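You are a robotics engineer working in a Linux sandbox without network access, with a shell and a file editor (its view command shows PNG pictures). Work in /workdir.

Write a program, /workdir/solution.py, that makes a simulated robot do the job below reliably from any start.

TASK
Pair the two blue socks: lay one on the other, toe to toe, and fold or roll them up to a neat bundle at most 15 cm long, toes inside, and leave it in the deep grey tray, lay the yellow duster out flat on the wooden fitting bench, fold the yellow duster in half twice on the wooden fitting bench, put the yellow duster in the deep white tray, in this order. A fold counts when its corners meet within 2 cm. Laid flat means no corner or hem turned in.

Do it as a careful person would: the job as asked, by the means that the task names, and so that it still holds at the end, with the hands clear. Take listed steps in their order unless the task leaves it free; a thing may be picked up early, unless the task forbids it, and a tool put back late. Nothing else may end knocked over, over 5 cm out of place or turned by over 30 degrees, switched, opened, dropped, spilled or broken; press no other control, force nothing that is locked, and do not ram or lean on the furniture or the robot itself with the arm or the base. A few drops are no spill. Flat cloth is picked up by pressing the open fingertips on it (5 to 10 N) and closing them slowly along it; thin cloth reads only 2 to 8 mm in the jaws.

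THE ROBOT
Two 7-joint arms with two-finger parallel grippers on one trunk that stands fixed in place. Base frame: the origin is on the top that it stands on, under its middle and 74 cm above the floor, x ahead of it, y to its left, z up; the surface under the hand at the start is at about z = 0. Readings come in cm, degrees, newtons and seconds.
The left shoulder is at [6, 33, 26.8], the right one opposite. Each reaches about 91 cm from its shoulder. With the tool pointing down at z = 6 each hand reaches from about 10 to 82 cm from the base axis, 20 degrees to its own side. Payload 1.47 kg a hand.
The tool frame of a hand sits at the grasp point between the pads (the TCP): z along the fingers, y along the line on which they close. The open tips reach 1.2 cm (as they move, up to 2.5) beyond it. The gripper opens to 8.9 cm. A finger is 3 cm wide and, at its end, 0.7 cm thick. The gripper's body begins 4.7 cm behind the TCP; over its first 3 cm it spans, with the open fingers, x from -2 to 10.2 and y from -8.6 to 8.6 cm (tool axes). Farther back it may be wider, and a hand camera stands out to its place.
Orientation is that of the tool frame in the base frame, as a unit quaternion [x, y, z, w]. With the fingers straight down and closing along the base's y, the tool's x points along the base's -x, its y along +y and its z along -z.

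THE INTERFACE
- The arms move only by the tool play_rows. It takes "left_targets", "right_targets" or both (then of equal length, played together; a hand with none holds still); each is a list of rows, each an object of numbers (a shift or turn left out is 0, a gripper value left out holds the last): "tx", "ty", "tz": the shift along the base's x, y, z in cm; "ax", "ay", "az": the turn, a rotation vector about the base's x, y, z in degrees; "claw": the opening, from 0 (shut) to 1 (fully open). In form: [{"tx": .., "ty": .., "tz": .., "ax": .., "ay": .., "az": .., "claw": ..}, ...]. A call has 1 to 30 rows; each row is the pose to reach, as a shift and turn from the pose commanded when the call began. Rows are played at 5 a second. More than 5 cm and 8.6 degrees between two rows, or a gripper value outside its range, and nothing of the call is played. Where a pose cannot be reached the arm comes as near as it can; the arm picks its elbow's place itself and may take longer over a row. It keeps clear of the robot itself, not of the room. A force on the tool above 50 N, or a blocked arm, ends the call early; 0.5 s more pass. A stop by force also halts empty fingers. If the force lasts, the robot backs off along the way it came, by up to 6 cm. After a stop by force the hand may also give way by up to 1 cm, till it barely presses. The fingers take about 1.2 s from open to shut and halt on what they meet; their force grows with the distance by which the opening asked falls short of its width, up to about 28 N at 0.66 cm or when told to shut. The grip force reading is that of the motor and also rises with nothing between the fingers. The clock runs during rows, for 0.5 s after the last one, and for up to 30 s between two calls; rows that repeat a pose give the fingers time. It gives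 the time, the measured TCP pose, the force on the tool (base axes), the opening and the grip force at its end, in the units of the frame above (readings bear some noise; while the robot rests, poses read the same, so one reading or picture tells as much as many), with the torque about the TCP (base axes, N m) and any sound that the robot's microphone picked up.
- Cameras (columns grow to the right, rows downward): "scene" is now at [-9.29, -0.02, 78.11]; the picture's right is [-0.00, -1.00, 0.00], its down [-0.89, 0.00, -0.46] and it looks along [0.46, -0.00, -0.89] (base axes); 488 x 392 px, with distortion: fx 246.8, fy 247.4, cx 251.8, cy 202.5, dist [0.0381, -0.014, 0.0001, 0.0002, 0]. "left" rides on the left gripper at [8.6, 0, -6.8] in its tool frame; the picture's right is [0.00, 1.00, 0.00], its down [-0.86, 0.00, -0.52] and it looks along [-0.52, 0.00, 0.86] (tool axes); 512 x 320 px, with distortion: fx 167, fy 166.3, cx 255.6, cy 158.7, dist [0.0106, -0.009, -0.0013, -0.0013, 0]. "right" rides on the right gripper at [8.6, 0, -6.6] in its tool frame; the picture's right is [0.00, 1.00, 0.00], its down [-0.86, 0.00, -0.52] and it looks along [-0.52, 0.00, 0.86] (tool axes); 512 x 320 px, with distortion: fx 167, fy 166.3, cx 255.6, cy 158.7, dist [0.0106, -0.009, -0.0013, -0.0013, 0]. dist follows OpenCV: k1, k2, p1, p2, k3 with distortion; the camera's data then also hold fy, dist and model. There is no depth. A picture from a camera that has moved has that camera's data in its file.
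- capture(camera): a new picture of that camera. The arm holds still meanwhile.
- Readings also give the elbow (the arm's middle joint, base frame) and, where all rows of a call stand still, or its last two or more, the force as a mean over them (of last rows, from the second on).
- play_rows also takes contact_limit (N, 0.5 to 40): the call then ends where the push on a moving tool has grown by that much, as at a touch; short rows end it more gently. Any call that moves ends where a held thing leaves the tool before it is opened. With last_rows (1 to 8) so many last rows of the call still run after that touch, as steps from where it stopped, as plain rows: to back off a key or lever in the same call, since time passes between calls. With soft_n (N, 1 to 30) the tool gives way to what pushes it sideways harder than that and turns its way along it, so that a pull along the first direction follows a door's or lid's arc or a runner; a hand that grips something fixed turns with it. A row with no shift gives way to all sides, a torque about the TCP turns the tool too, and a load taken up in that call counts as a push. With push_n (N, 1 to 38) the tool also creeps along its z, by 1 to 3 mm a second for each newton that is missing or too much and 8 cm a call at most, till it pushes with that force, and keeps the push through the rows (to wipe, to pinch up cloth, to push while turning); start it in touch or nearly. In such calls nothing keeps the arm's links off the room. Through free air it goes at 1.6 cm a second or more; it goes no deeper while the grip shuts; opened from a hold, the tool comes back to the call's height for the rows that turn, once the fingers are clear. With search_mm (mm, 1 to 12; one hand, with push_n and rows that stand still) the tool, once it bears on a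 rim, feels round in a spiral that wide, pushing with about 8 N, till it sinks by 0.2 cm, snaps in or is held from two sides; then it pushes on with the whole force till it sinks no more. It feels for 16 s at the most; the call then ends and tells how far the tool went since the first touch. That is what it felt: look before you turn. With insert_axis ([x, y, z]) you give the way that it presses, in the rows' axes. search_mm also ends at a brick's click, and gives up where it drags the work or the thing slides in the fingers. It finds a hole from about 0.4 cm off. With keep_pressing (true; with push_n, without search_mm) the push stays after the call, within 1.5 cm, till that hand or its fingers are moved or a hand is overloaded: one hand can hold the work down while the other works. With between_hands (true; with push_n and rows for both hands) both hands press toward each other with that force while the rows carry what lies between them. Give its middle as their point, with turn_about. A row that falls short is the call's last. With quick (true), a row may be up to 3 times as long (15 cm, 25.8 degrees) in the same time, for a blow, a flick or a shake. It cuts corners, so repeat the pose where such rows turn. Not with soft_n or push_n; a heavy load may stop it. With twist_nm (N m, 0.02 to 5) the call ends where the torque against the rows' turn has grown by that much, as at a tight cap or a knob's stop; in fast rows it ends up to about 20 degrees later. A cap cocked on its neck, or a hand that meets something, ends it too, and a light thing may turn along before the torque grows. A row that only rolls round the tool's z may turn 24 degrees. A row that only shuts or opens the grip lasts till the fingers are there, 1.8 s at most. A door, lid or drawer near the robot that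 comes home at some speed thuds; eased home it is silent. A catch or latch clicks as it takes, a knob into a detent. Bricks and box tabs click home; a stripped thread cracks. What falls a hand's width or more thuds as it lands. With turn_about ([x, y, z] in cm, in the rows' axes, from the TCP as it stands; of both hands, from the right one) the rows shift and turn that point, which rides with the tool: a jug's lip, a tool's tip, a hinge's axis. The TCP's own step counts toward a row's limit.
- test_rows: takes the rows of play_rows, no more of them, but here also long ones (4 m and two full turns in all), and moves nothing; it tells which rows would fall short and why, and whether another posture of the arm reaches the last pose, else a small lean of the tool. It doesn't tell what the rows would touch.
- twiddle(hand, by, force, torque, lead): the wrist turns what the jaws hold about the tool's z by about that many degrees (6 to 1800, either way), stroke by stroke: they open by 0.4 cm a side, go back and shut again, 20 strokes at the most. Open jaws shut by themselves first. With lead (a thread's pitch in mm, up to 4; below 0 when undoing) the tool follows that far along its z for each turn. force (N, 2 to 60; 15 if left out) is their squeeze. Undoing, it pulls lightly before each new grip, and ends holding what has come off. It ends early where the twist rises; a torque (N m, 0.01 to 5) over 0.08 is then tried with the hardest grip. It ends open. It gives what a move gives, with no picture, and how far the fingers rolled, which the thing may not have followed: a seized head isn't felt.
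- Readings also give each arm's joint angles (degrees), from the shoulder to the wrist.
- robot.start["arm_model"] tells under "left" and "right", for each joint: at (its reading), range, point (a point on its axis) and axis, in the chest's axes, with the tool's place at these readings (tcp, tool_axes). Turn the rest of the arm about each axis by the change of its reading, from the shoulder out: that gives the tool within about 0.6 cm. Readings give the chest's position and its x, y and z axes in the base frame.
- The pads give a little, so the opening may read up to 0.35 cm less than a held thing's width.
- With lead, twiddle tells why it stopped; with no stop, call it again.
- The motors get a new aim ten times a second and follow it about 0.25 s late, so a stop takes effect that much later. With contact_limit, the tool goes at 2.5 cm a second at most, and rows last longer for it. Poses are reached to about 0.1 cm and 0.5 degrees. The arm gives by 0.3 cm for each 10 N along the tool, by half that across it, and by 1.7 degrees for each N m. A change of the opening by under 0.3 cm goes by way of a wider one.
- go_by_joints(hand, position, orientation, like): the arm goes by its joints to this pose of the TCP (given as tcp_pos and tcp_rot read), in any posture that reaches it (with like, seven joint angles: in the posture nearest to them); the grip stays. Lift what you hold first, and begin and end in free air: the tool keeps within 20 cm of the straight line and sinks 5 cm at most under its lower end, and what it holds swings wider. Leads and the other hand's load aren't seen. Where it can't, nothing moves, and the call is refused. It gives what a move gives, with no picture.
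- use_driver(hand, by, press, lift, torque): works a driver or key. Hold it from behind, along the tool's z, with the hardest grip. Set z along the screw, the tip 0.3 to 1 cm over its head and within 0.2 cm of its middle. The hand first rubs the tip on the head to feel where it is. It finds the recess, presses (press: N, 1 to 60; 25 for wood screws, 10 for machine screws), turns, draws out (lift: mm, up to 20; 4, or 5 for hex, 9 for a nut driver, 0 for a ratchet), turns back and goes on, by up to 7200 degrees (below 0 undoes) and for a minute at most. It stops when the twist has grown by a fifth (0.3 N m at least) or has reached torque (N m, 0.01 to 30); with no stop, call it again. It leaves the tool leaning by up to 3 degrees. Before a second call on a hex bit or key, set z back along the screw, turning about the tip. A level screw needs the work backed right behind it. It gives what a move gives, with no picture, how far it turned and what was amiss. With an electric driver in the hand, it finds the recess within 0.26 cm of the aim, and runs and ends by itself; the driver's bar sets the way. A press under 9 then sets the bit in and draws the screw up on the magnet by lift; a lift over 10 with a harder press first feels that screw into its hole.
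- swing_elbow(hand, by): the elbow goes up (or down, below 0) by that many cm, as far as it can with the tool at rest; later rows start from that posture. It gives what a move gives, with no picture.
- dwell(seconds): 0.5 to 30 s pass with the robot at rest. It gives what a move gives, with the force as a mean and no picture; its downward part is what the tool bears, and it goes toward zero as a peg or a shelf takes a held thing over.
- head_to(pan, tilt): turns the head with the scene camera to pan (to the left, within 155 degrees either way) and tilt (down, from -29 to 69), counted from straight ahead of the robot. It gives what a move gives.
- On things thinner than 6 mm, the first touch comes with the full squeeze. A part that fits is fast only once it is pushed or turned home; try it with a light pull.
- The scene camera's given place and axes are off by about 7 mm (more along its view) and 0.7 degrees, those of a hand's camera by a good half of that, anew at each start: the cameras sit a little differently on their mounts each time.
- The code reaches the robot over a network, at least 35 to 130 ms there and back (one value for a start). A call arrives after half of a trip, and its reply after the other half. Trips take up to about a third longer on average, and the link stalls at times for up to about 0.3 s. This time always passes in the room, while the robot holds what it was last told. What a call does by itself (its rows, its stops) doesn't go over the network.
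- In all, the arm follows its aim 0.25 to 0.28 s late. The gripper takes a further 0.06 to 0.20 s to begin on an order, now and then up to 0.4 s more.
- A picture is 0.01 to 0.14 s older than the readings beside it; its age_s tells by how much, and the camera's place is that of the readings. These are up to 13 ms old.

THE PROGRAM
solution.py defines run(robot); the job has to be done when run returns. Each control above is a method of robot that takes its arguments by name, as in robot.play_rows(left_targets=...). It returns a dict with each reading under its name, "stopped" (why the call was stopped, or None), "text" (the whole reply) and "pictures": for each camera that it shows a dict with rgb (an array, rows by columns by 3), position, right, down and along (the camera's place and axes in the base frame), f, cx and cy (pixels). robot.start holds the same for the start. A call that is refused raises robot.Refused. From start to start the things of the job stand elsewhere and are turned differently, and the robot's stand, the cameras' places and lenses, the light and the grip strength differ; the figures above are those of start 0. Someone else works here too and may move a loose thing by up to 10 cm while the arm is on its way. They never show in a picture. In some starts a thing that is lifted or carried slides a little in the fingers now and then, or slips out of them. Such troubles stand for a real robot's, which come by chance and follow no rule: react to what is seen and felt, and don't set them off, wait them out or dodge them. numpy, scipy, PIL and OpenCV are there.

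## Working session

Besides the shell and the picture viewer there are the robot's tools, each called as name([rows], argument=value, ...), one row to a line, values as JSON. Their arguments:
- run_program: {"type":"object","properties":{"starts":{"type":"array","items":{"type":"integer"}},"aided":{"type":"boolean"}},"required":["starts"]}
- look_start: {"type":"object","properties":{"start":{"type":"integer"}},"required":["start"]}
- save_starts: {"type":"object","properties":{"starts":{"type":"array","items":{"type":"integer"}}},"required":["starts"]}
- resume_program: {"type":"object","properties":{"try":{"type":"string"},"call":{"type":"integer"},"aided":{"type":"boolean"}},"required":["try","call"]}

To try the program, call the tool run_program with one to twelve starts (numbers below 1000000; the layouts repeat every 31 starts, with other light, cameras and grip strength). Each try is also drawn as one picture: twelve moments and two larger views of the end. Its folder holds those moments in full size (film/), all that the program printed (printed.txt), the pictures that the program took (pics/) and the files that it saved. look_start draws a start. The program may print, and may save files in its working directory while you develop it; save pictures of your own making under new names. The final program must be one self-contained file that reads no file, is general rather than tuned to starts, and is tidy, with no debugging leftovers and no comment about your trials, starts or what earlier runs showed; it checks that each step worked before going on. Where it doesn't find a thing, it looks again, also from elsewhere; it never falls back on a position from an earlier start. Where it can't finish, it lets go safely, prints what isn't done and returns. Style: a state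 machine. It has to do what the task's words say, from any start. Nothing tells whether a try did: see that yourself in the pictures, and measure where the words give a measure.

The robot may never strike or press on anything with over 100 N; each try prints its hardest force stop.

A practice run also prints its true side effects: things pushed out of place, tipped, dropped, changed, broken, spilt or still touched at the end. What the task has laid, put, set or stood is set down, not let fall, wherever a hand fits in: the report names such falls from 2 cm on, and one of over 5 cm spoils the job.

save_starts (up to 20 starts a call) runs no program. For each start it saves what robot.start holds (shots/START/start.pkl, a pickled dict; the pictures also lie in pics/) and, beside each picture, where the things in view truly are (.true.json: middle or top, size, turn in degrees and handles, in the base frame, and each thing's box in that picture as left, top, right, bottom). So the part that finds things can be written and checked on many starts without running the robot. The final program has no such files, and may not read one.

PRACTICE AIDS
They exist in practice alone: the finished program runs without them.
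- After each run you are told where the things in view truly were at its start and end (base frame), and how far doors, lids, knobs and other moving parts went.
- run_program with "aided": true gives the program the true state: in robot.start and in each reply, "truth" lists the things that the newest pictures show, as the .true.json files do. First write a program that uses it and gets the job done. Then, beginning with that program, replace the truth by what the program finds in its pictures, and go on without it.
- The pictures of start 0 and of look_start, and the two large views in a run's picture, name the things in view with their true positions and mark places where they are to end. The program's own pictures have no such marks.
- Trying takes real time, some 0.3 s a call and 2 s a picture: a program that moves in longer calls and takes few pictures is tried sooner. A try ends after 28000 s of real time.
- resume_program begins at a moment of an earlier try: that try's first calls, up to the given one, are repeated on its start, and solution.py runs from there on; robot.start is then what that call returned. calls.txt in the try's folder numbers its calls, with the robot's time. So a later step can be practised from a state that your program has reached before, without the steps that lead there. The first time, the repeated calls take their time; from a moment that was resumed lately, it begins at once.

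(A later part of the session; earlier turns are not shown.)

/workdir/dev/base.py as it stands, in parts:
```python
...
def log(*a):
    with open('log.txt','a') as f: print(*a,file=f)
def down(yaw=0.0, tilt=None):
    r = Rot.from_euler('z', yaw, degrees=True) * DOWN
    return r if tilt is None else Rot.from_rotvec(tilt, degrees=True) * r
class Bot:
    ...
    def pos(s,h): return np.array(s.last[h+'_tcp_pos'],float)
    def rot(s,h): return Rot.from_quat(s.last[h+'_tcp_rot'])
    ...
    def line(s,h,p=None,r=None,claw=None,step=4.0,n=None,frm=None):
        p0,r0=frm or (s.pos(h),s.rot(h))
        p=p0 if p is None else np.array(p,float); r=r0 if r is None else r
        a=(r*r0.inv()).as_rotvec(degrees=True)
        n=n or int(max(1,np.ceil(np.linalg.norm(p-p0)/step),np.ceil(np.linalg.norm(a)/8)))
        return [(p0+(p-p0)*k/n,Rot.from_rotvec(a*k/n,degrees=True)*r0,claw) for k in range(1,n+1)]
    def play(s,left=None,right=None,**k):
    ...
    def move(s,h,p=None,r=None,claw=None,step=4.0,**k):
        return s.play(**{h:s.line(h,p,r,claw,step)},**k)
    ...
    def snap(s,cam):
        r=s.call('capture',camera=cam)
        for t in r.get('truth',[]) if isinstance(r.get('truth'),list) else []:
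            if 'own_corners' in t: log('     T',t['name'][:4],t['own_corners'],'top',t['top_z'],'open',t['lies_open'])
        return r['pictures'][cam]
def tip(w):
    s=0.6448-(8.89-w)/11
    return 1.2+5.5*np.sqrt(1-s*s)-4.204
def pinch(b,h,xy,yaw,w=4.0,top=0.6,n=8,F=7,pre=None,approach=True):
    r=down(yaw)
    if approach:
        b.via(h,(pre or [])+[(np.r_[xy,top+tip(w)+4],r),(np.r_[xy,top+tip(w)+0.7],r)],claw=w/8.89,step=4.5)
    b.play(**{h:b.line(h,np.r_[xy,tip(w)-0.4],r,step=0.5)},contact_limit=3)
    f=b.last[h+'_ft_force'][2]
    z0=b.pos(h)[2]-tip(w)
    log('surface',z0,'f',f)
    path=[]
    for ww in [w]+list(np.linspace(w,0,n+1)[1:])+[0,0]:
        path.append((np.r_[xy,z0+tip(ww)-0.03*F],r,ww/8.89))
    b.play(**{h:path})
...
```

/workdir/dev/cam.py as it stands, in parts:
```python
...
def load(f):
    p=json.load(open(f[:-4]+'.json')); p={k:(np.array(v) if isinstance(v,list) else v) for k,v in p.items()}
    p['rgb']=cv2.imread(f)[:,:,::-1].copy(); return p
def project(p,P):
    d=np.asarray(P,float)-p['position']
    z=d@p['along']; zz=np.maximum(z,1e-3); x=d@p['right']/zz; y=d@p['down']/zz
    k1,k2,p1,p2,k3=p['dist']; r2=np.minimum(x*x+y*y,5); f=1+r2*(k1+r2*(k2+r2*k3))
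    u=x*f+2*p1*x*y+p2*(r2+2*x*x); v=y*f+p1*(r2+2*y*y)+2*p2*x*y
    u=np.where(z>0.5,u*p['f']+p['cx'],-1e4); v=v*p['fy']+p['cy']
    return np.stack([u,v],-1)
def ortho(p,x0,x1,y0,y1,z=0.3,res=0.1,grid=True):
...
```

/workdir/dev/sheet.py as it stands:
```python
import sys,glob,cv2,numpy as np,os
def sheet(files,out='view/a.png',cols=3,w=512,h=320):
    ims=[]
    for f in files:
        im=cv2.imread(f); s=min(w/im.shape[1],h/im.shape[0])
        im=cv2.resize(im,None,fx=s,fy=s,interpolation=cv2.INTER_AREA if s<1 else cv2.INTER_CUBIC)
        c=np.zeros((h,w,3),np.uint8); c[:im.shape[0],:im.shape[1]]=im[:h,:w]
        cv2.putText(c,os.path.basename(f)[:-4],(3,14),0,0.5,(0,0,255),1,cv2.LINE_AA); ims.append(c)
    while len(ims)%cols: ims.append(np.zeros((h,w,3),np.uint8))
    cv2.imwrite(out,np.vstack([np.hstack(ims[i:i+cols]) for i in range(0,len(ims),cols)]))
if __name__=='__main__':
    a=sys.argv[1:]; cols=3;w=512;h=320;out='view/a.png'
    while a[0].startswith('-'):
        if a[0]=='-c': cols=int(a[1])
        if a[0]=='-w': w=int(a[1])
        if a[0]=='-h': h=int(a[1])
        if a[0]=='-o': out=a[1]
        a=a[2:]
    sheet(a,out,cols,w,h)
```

View /workdir/view/a.png

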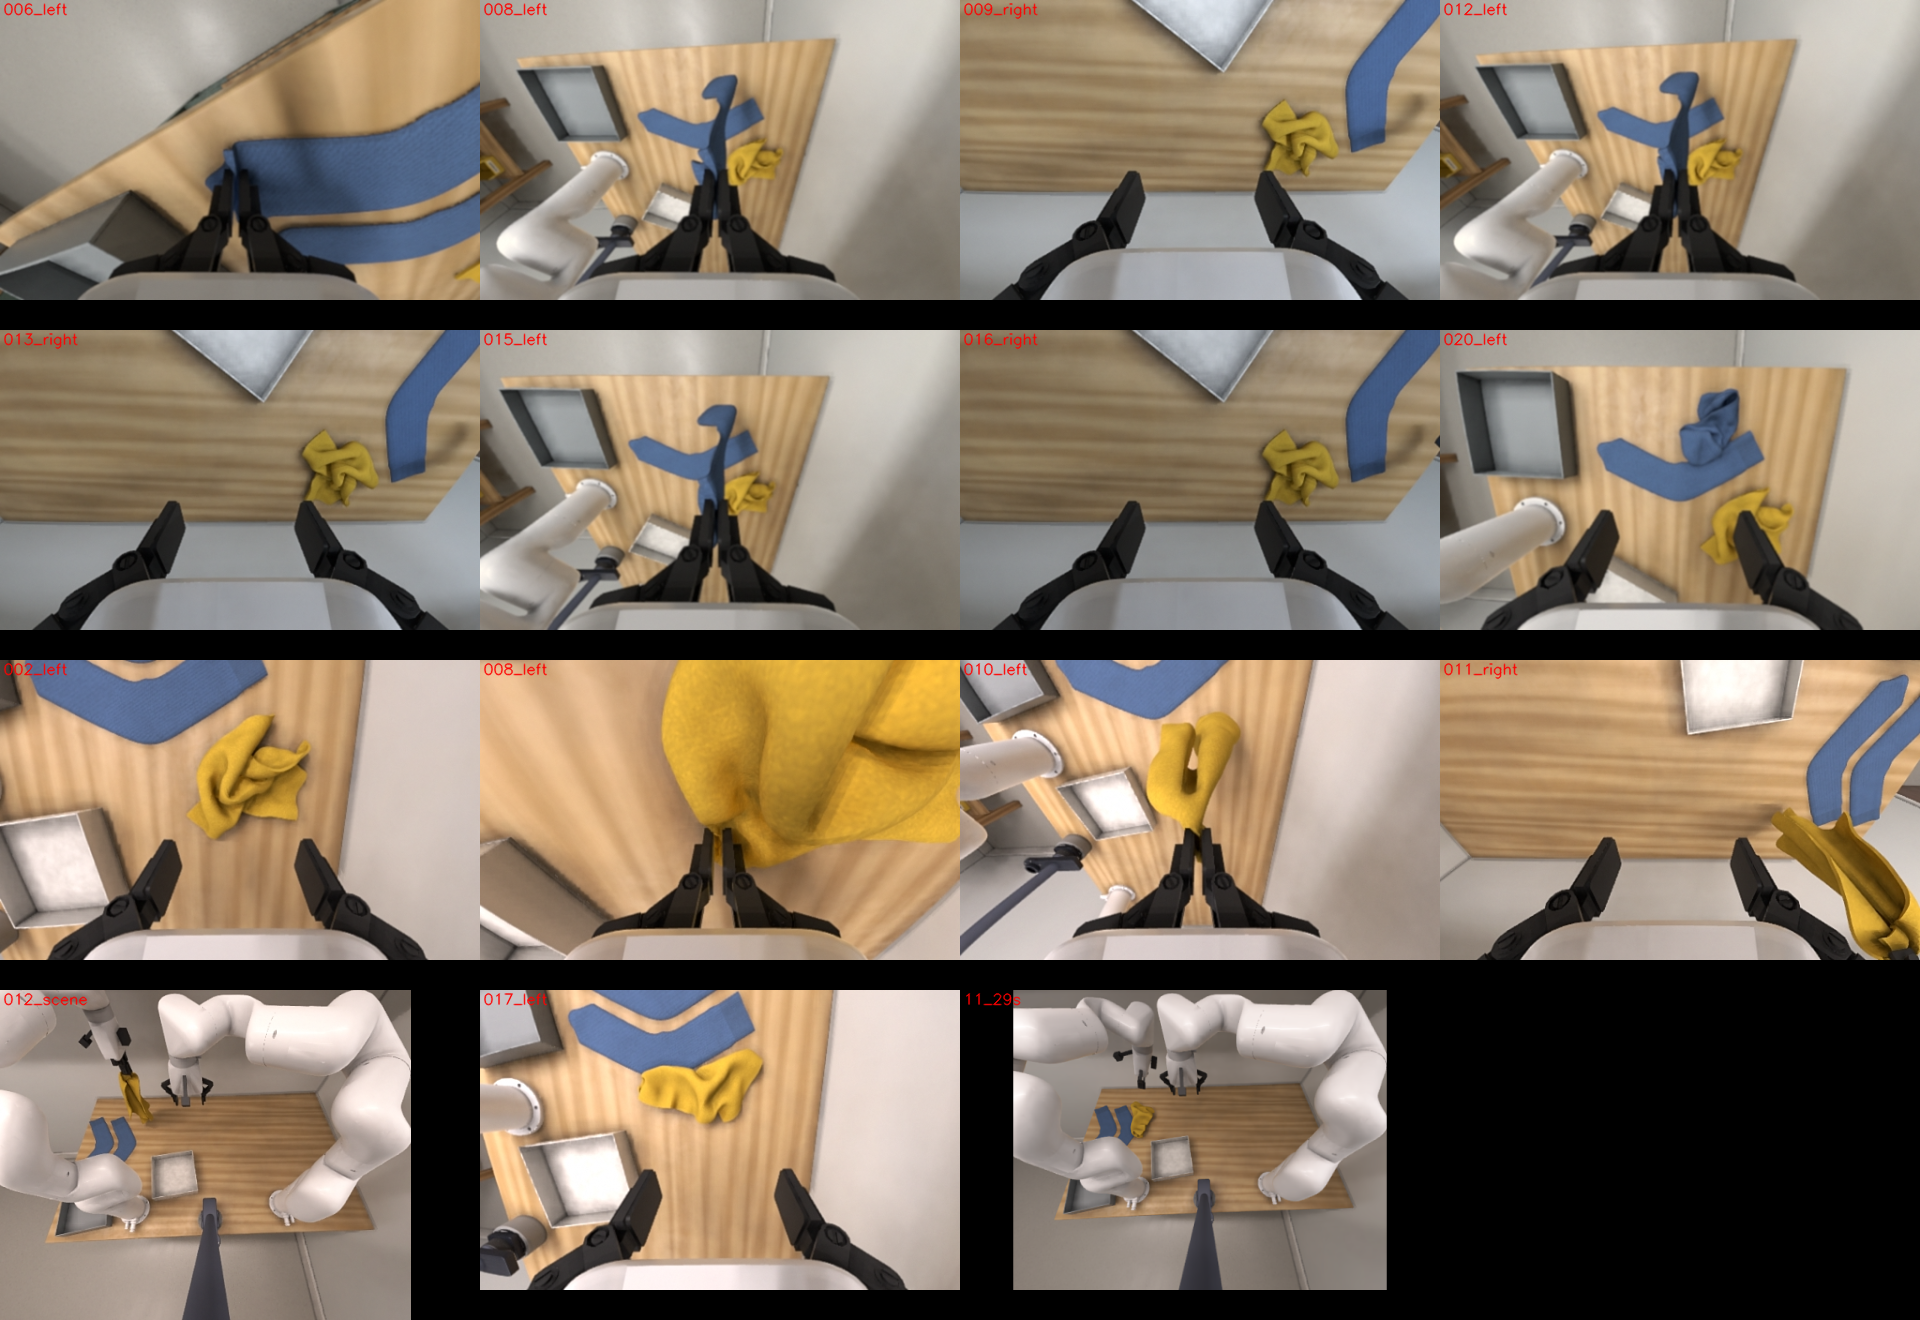

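run_program(starts=[13,3])

```text
start 13: the program ran to its end; ended at 15 s after 12 calls; force stops 0; side effects: none; picture: runs/006_start13/film.png
truly, at the start (base frame, cm): deep grey tray top [5.0, 79.0, 0.4], turned -86.0 degrees; blue sock middle [35.0, 83.6, 0.3], its own corners (two of the hem, then the upper outer ends) [[16.9, 88.0, 0.6], [34.4, 75.2, 0.2], [54.4, 85.1, 0.3], [50.7, 91.7, 0.6]], the middle of its top edge [32.2, 84.8, 0.2], 100% lying open; blue sock middle [35.0, 71.9, 0.3], its own corners (two of the hem, then the upper outer ends) [[16.9, 76.3, 0.6], [34.4, 63.5, 0.2], [54.4, 73.4, 0.3], [50.7, 80.0, 0.6]], the middle of its top edge [32.2, 73.1, 0.2], 100% lying open; yellow duster middle [51.2, 57.4, 1.9], its own corners [[60.4, 63.7, 1.5], [59.7, 53.0, 0.3], [40.4, 51.5, 0.5], [55.3, 67.5, 1.5]], 30% lying open; wooden fitting bench top [29.5, 24.5, 0.0], turned -90.0 degrees; deep white tray middle [6.0, 50.8, 2.3], turned -98.0 degrees
truly, at the end (base frame, cm): blue sock middle [35.0, 83.6, 0.3], its own corners (two of the hem, then the upper outer ends) [[16.9, 88.0, 0.6], [34.4, 75.2, 0.2], [54.4, 85.1, 0.3], [50.7, 91.7, 0.6]], the middle of its top edge [32.2, 84.8, 0.2], 100% lying open; blue sock middle [35.0, 71.9, 0.3], its own corners (two of the hem, then the upper outer ends) [[16.9, 76.3, 0.6], [34.4, 63.5, 0.2], [54.4, 73.4, 0.3], [50.7, 80.0, 0.6]], the middle of its top edge [32.2, 73.1, 0.2], 100% lying open; yellow duster middle [51.2, 57.4, 1.9], its own corners [[60.4, 63.7, 1.5], [59.7, 53.0, 0.3], [40.4, 51.5, 0.5], [55.3, 67.5, 1.5]], 30% lying open; wooden fitting bench top [29.5, 24.5, 0.0], turned -90.0 degrees

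start 3: the program ran to its end; ended at 15 s after 12 calls; force stops 0; side effects: none; picture: runs/006_start3/film.png
truly, at the start (base frame, cm): deep grey tray top [37.1, 52.4, 0.4], turned -143.0 degrees; blue sock middle [62.7, 34.4, 0.3], its own corners (two of the hem, then the upper outer ends) [[53.0, 50.3, 0.6], [56.3, 28.9, 0.2], [77.5, 21.7, 0.3], [79.4, 29.0, 0.6]], the middle of its top edge [61.5, 37.2, 0.2], 100% lying open; blue sock middle [54.4, 26.1, 0.3], its own corners (two of the hem, then the upper outer ends) [[44.7, 42.0, 0.6], [48.0, 20.6, 0.2], [69.2, 13.4, 0.3], [71.2, 20.7, 0.6]], the middle of its top edge [53.2, 28.9, 0.2], 100% lying open; yellow duster middle [55.6, 4.4, 1.9], its own corners [[66.6, 2.3, 1.5], [58.5, -4.7, 0.3], [43.8, 7.8, 0.5], [65.6, 8.6, 1.5]], 30% lying open; wooden fitting bench top [17.0, -3.5, 0.0], turned -135.0 degrees; deep white tray top [16.0, 11.4, 0.4], turned 52.0 degrees; deep grey tray middle [37.1, 52.4, 2.3], turned -143.0 degrees
truly, at the end (base frame, cm): deep grey tray top [37.1, 52.4, 0.4], turned -143.0 degrees; blue sock middle [62.7, 34.4, 0.3], its own corners (two of the hem, then the upper outer ends) [[53.0, 50.3, 0.6], [56.3, 28.9, 0.2], [77.5, 21.7, 0.3], [79.4, 29.0, 0.6]], the middle of its top edge [61.5, 37.2, 0.2], 100% lying open; blue sock middle [54.4, 26.1, 0.3], its own corners (two of the hem, then the upper outer ends) [[44.7, 42.0, 0.6], [48.0, 20.6, 0.2], [69.2, 13.4, 0.3], [71.2, 20.7, 0.6]], the middle of its top edge [53.2, 28.9, 0.2], 100% lying open; yellow duster middle [55.6, 4.4, 1.9], its own corners [[66.6, 2.3, 1.5], [58.5, -4.7, 0.3], [43.8, 7.8, 0.5], [65.6, 8.6, 1.5]], 30% lying open; deep grey tray middle [37.1, 52.4, 2.3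], turned -143.0 degrees
```

```bash
cd /workdir && ls runs/006_start13/ runs/006_start13/pics | head -40 | tr '\n' ' '; python3 dev/sheet.py -c 4 -w 488 -h 392 runs/006_start13/pics/0{0[1-9],[1-9]*}_scene.png runs/006_start3/pics/0{0[1-9],[1-9]*}_scene.png; cat runs/006_start13/log.txt
```

```text
runs/006_start13/: calls.txt film film.png log.txt pics printed.txt solution.py  runs/006_start13/pics: 000_left.json 000_left.png 000_right.json 000_right.png 000_scene.json 000_scene.png 002_scene.json 002_scene.png 004_scene.json 004_scene.png 006_scene.json 006_scene.png 008_scene.json 008_scene.png 010_scene.json 010_scene.png 012_scene.json 012_scene.png start 13 Tue Dec 22 05:55:35 2026
[1] head_to real 1.5 sim 1.5  
[2] capture real 2.1 sim None  scene
[3] head_to real 1.6 sim 3.2  
[4] capture real 1.0 sim None  scene
[5] head_to real 2.5 sim 5.5  
[6] capture real 1.6 sim None  scene
[7] head_to real 3.0 sim 8.4  
[8] capture real 1.2 sim None  scene
[9] head_to real 3.8 sim 12.1  
[10] capture real 1.8 sim None  scene
[11] head_to real 2.8 sim 15.0  
[12] capture real 0.9 sim None  scene
Tue Dec 22 05:55:59 2026
```

View /workdir/view/a.png

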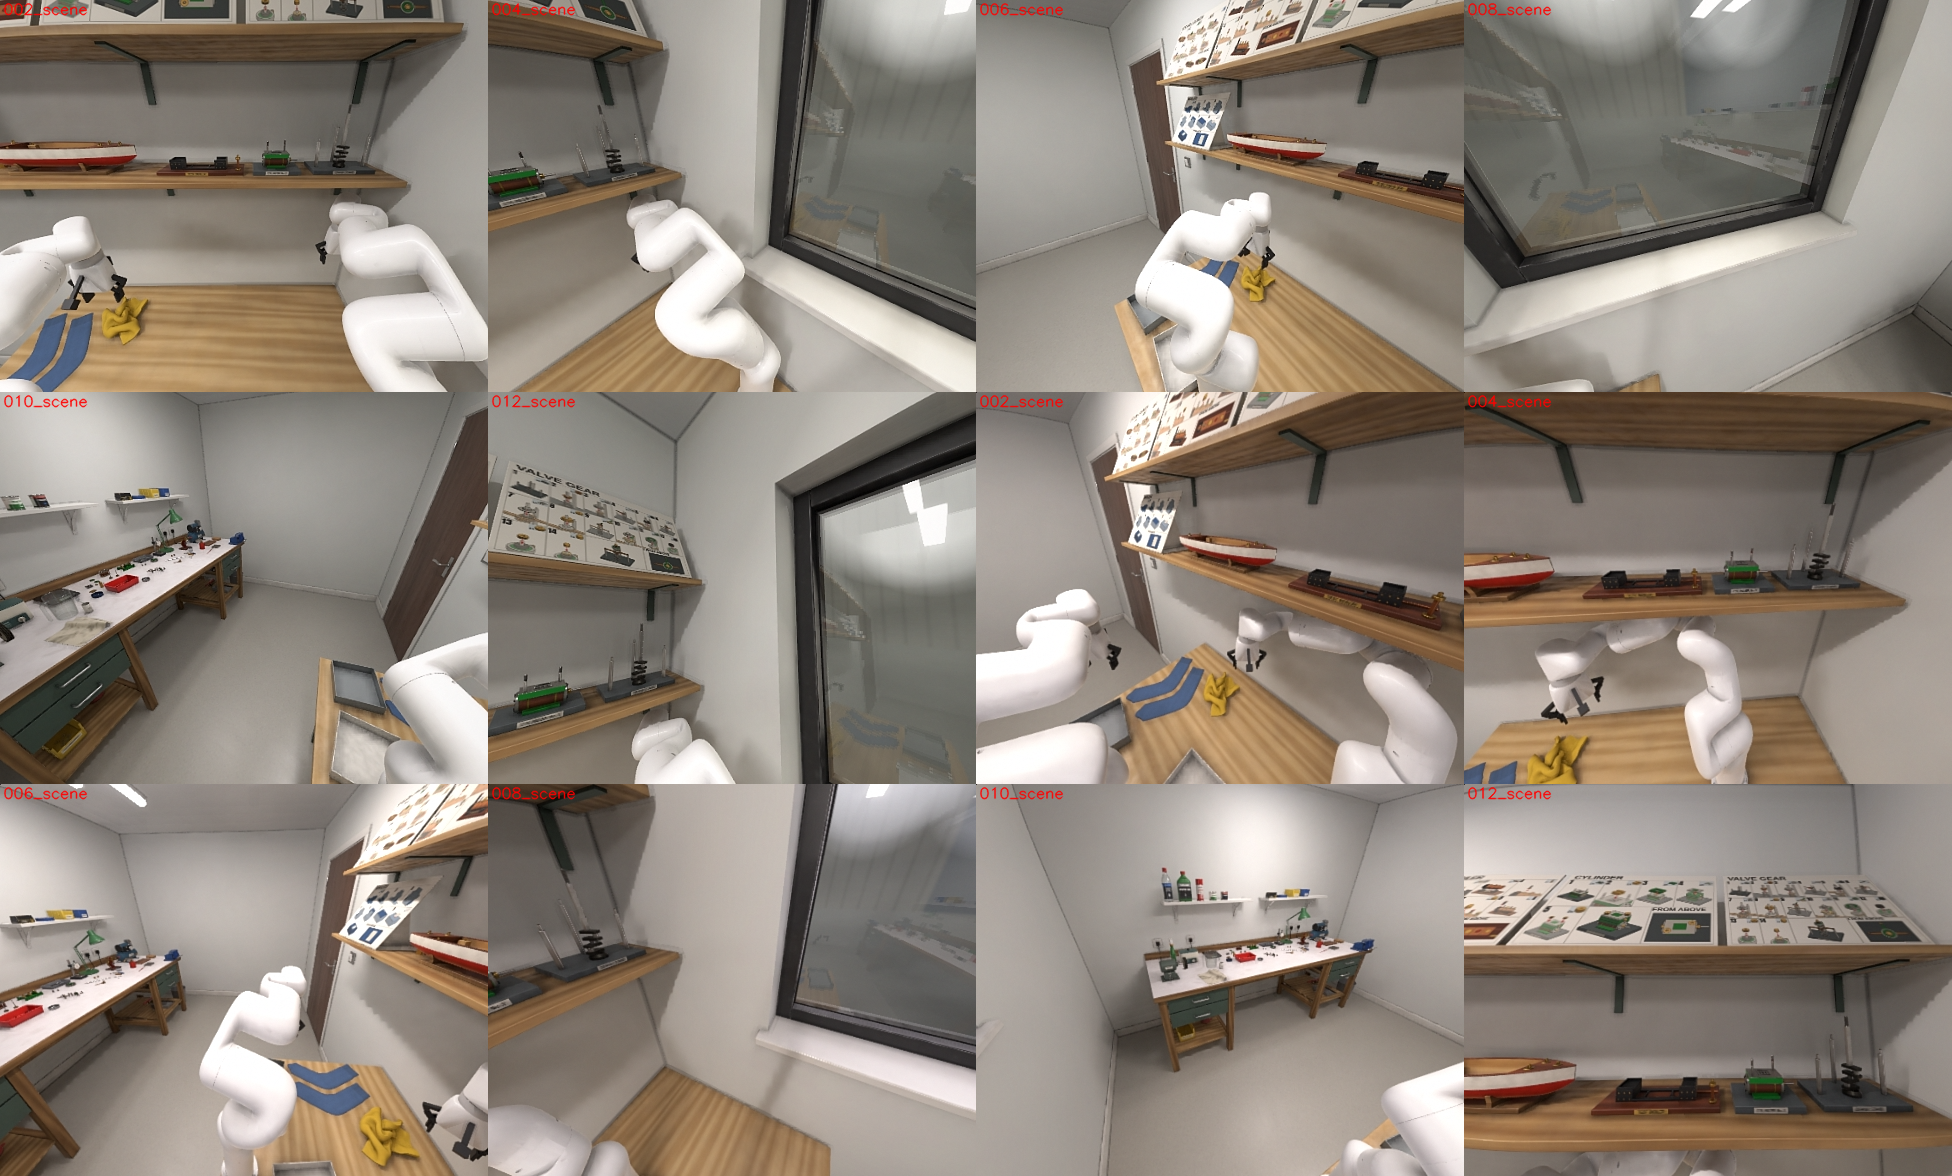

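```bash
cd /workdir && python3 - <<'E'
import sys; sys.path.insert(0,'dev')
from cam import *
from scipy.optimize import least_squares
def tob(s,P):
    c,a={13:((29.5,24.5),0),3:((17,-3.5),-45)}[s]; a=np.radians(a); P=np.array(P,float)
    return np.array([c[0]+np.cos(a)*P[0]-np.sin(a)*P[1],c[1]+np.sin(a)*P[0]+np.cos(a)*P[1],P[2]])
def tri(obs):
    def f(P): return np.concatenate([project(load(f'runs/006_start{s}/pics/{n:03d}_scene.png'),tob(s,P))-uv for s,n,uv in obs])
    r=least_squares(f,[20,0,70]); return r.x.round(1),np.abs(r.fun).max().round(1)
print('shelf right front low',tri([(13,2,(410,187)),(13,4,(682-488,179)),(3,4,(1906-1464,605-392)),(3,8,(681-488,958-784))]))
print('shelf left front low',tri([(13,6,(1166-976,146)),(3,2,(1122-976,546-392)),(3,6,(333,938-784))]))
print('sill end',tri([(13,4,(741-488,262)),(3,8,(757-488,1042-784))]))
print('bench corner',tri([(13,2,(336,286)),(3,4,(1798-1464,697-392)),(3,8,(667-488,1067-784))]))
print('upper bracket mid',tri([(13,2,(153,105)),(3,4,(1578-1464,503-392))]))
for s,n,uv in [(13,2,(172,197)),(13,2,(28,196)),(13,6,(1338-976,199))]:
    p=load(f'runs/006_start{s}/pics/{n:03d}_scene.png')
    r=least_squares(lambda q:project(p,tob(s,[39.5,q[0],q[1]]))-uv,[0,60]); print('lower bracket bottom',r.x)
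E
```

```text
shelf right front low (array([ 17.5, -69.5,  63.3]), np.float64(2.1))
shelf left front low (array([ 14.3, 109.3,  63.8]), np.float64(0.9))
sill end (array([-10.3, -66.8,  42.4]), np.float64(2.2))
bench corner (array([ 43. , -70.8,  -5. ]), np.float64(1.6))
upper bracket mid (array([42.4, 10.8, 85.5]), np.float64(0.1))
lower bracket bottom [ 9.21477123 51.12922012]
lower bracket bottom [67.98491279 51.50969492]
lower bracket bottom [ 9.02303697 52.49609863]
```

```bash
cd /workdir && python3 -c "
import sys; sys.path.insert(0,'dev')
from cam import *
a=ortho(load('runs/005_start4/pics/002_left.png'),40,72,17,48,z=1.0,res=0.045)
b=ortho(load('runs/005_start62/pics/009_right.png'),40,72,17,48,z=1.0,res=0.045)
for im in (a,b):
  for i,c in enumerate([[65.4, 38.7, 1.5], [64.7, 28.0, 0.3], [45.4, 26.5, 0.5], [60.3, 42.5, 1.5]]): cv2.putText(im,'+%d'%i,(int((48-c[1])/.045)-7,int((72-c[0])/.045)+5),0,0.6,(0,0,255),2)
cv2.imwrite('view/a.png',np.hstack([a,b])[:,:,::-1])
"
```

```text
(no output)
```

View /workdir/view/a.png

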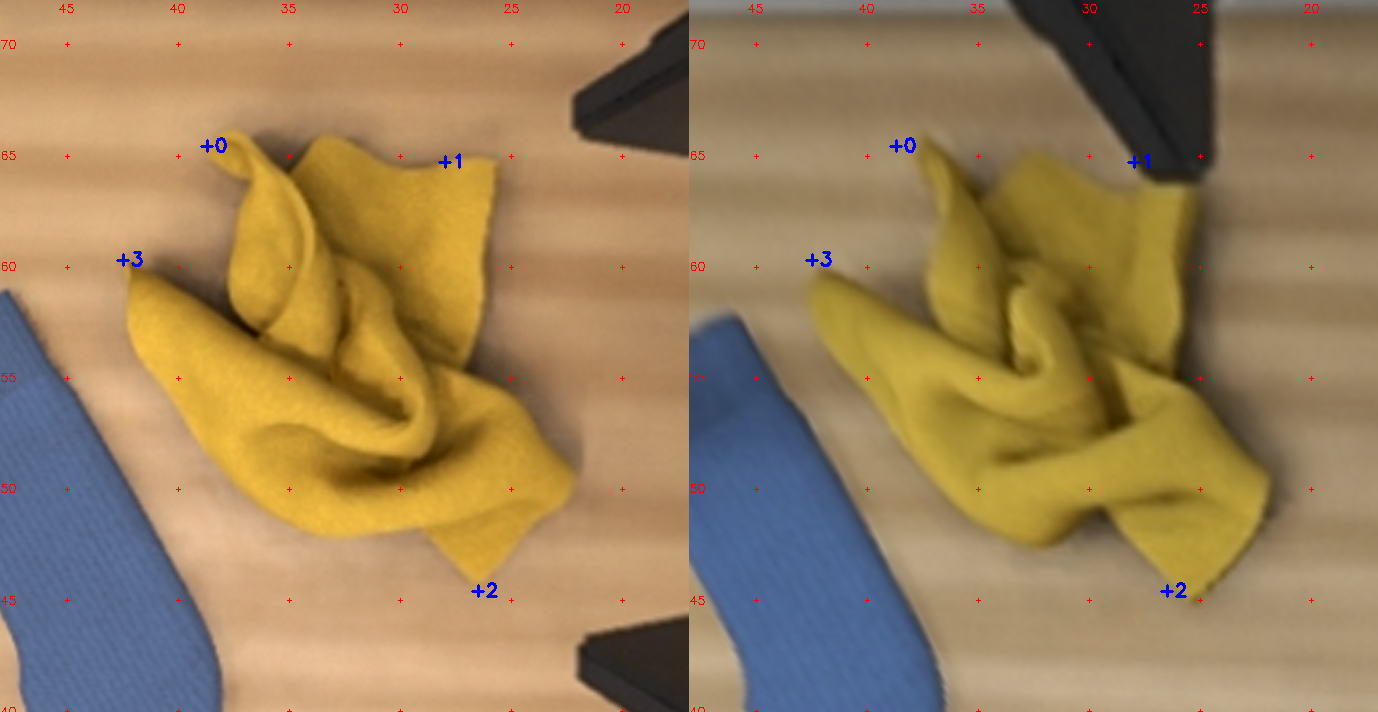

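```bash
cd /workdir && python3 - <<'E'
s=open('dev/base.py').read()
s=s[:s.index('def pinch(')]
s+='''
def which(robot): return int(os.getcwd().split('start')[-1].split('_')[0])
def U(a): return np.array([np.cos(np.radians(a)),np.sin(np.radians(a)),0])
def pose(t,yaw,lean=0,to=0,w=0.4):
    """fingertips at t, pointing lean degrees toward heading to"""
    r=down(yaw,np.cross([0,0,-1],U(to))*lean)
    return (np.array(t,float)-r.apply([0,0,tip(w)]),r)
def path(b,h,pts,step=4.0,claw=None):
    cur=(b.pos(h),b.rot(h)); out=[]
    for q in pts:
        out+=b.line(h,q[0],q[1],claw,step,frm=cur); cur=out[-1][:2]
    return out
def go(b,step=4.0,claw=None,**hands):
    n=len(next(iter(hands.values()))); cur={h:(b.pos(h),b.rot(h)) for h in hands}; out={h:[] for h in hands}
    for i in range(n):
        m=max(len(b.line(h,*hands[h][i],step=step,frm=cur[h])) for h in hands)
        for h in hands:
            out[h]+=b.line(h,*hands[h][i],claw,n=m,frm=cur[h]); cur[h]=hands[h][i]
    r=b.play(**out)
    if r['stopped']: raise RuntimeError(r['stopped'])
def pinch(b,w=3.5,top=0.6,n=3,F=7,touch=True,**hands):
    go(b,4.5,w/8.89,**{h:[pose(np.r_[xy,top+5],yaw,w=w),pose(np.r_[xy,top+0.5],yaw,w=w)] for h,(xy,yaw) in hands.items()})
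    P={}
    for h,(xy,yaw) in hands.items():
        z0=0.3
        if touch:
            b.play(**{h:b.line(h,*pose(np.r_[xy,-0.4],yaw,w=w),step=0.5)},contact_limit=3)
            z0=b.pos(h)[2]-tip(w); log('surface',z0)
        P[h]=[pose(np.r_[xy,z0-0.03*F],yaw,w=ww)+(ww/8.89,) for ww in ([] if touch else [w,w])+list(np.linspace(w,0,n+1)[1:])]
    b.play(**P)
def release(b,hs,w=3.0,up=10,back=(0,0)):
    P={}
    for h in hs:
        p,r=b.pos(h),b.rot(h); q=p+np.r_[back,3]
        P[h]=[(p,r,w/8.89)]+b.line(h,q,n=2)+b.line(h,q+[0,0,up-3],n=2,frm=(q,r))
    b.play(**P)
def look(b,h,xy,yaw=-90,z=26):
    r=Rot.from_euler('z',yaw,degrees=True)*down(0,[0,20,0])
    b.move(h,np.r_[xy,z]+U(yaw)*5,r,claw=1,step=4.8); return b.snap(h)
'''
open('dev/base.py','w').write(s)
E
cat > dev/e4.py <<'E'
def socklay(b,n,touch,pull,T,dang,lat=0.0):
    L='left'; d=U(dang); yaw=dang-90; T=np.r_[T,0]
    pinch(b,w=3.5,n=n,touch=touch,left=(T[:2],yaw)); b.snap(L)
    def P(o,s,z,lean): return pose(o+d*s+[0,0,z],yaw,lean,dang)
    go(b,3.5,left=[P(T,1,5,5),P(T,7,14,15),P(T,18,26,30),P(T,28,36,40)]); 
    T2=T+[0,-11.7+lat,0]
    go(b,3,left=[P(T2,28+pull,36,40)]); b.snap(L); b.snap('scene')
    go(b,2.5,left=[P(T2,26+pull,31,40),P(T2,17+pull*.7,22,35),P(T2,5+pull*.3,9,25),P(T2,0,1.2,20)]); b.snap(L)
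    release(b,[L]); look(b,L,[40,50])
def run(robot):
    b=Bot(robot); s=which(robot)//31; log('start',s, time.ctime())
    L='left';R='right'
    if s==0: socklay(b,1,True,0,[25,61.8],-12)
    if s==1: socklay(b,3,False,4,[25,61.8],-12)
    if s==2: socklay(b,2,False,2,[25,61.5],-25)
    if s==3:
        log(robot.test_rows(left_targets=[dict(tx=30,tz=-28),dict(tx=42,tz=-28),dict(tx=-25,tz=-28,ty=8),dict(az=60)]))
        T=np.array([54.8,62,0]); dang=-167; d=U(dang); yaw=-77
        pinch(b,w=3.5,n=2,touch=False,left=(T[:2],yaw)); b.snap(L)
        def P(o,s,z,lean): return pose(o+d*s+[0,0,z],yaw,lean,dang)
        go(b,3.5,left=[P(T,1,5,0),P(T,7,14,0),P(T,18,26,0),P(T,28,36,0)]); 
        T2=T+[0,-11.7,0]
        go(b,3,left=[P(T2,30,36,0)]); b.snap(L); b.snap('scene')
        go(b,2.5,left=[P(T2,28,31,0),P(T2,18.5,22,0),P(T2,5.5,9,0),P(T2,0,1.2,0)]); b.snap(L)
        release(b,[L]); look(b,L,[40,50])
    if s>=4 and s<=9: go(b,4.8,right=[pose([40,-35,22],-30)])
    C1=([63.2,27.4],-135); C2=([47.6,26],-95); C3=([58.3,40.6],-150)
    if s in(4,5,6):
        c={4:C1,5:C2,6:C3}[s]
        pinch(b,w=3.5,top=2,n=2,left=c); b.snap(L)
        go(b,3.5,left=[pose(np.r_[c[0],8],c[1]),pose([56,30,29],-140),pose([56,26,29],-180)]); b.snap(L); b.snap(R); b.snap('scene')
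        go(b,3,left=[pose([56,15,20],-180),pose([55,2,8],-180),pose([54,-8,1],-180)])
        release(b,[L]); look(b,L,[55,10],-90)
    if s in(7,8):
        c={7:C1,8:C2}[s]
        pinch(b,w=3.5,top=2,n=1,left=c); b.snap(L)
        go(b,3,left=[pose(np.r_[c[0],5],c[1]),pose([58 if s==7 else 50,10,6],-180),pose([55,-6,1],-180)])
        release(b,[L]); look(b,L,[55,10],-90)
    if s==9:
        go(b,4.5,1,left=[pose([55,31,10],-90,w=8.9),pose([55,31,1,],-90,w=8.9)])
        b.play(left=[pose([55,31,1],-90,w=3)+(0,)]); b.snap(L)
        go(b,3,left=[pose([55,31,6],-90),pose([55,3,6],-90),pose([55,3,1.5],-90)])
        release(b,[L],w=6); look(b,L,[55,5],-90)
    if s==10:
        go(b,4.8,left=[pose([55,50,20],-90)])
        pinch(b,w=3.5,top=2,n=2,left=([58.3,40.6],-150),right=([47,25.8],-5)); b.snap(L); b.snap(R)
        go(b,3,left=[pose([56,42,12],-120),pose([55,30,29],-180)],right=[pose([48,22,12],-5),pose([55,8,29],0)]);b.snap(L); b.snap(R); b.snap('scene')
        for k in range(4):
            go(b,1,left=[pose([55,31+k*1,29],-180)],right=[pose([55,8,29],0)])
        b.snap('scene')
    if s==11:
        pinch(b,w=2.5,n=1,touch=False,left=([57,51.4],-62)); b.snap(L)
        go(b,2,left=[pose([56,51,6],-62),pose([57,51.4,0.6],-62)]); release(b,[L]); b.snap(L)
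        pinch(b,w=2.5,n=1,touch=False,left=([23.5,50.7],-115)); b.snap(L)
        go(b,2,left=[pose([25,50,6],-115),pose([23.5,50.7,0.6],-115)]); release(b,[L]); b.snap(L)
        look(b,L,[40,50])
    log(time.ctime())
E
cat dev/base.py dev/e4.py > solution.py
```

```text
(no output)
```

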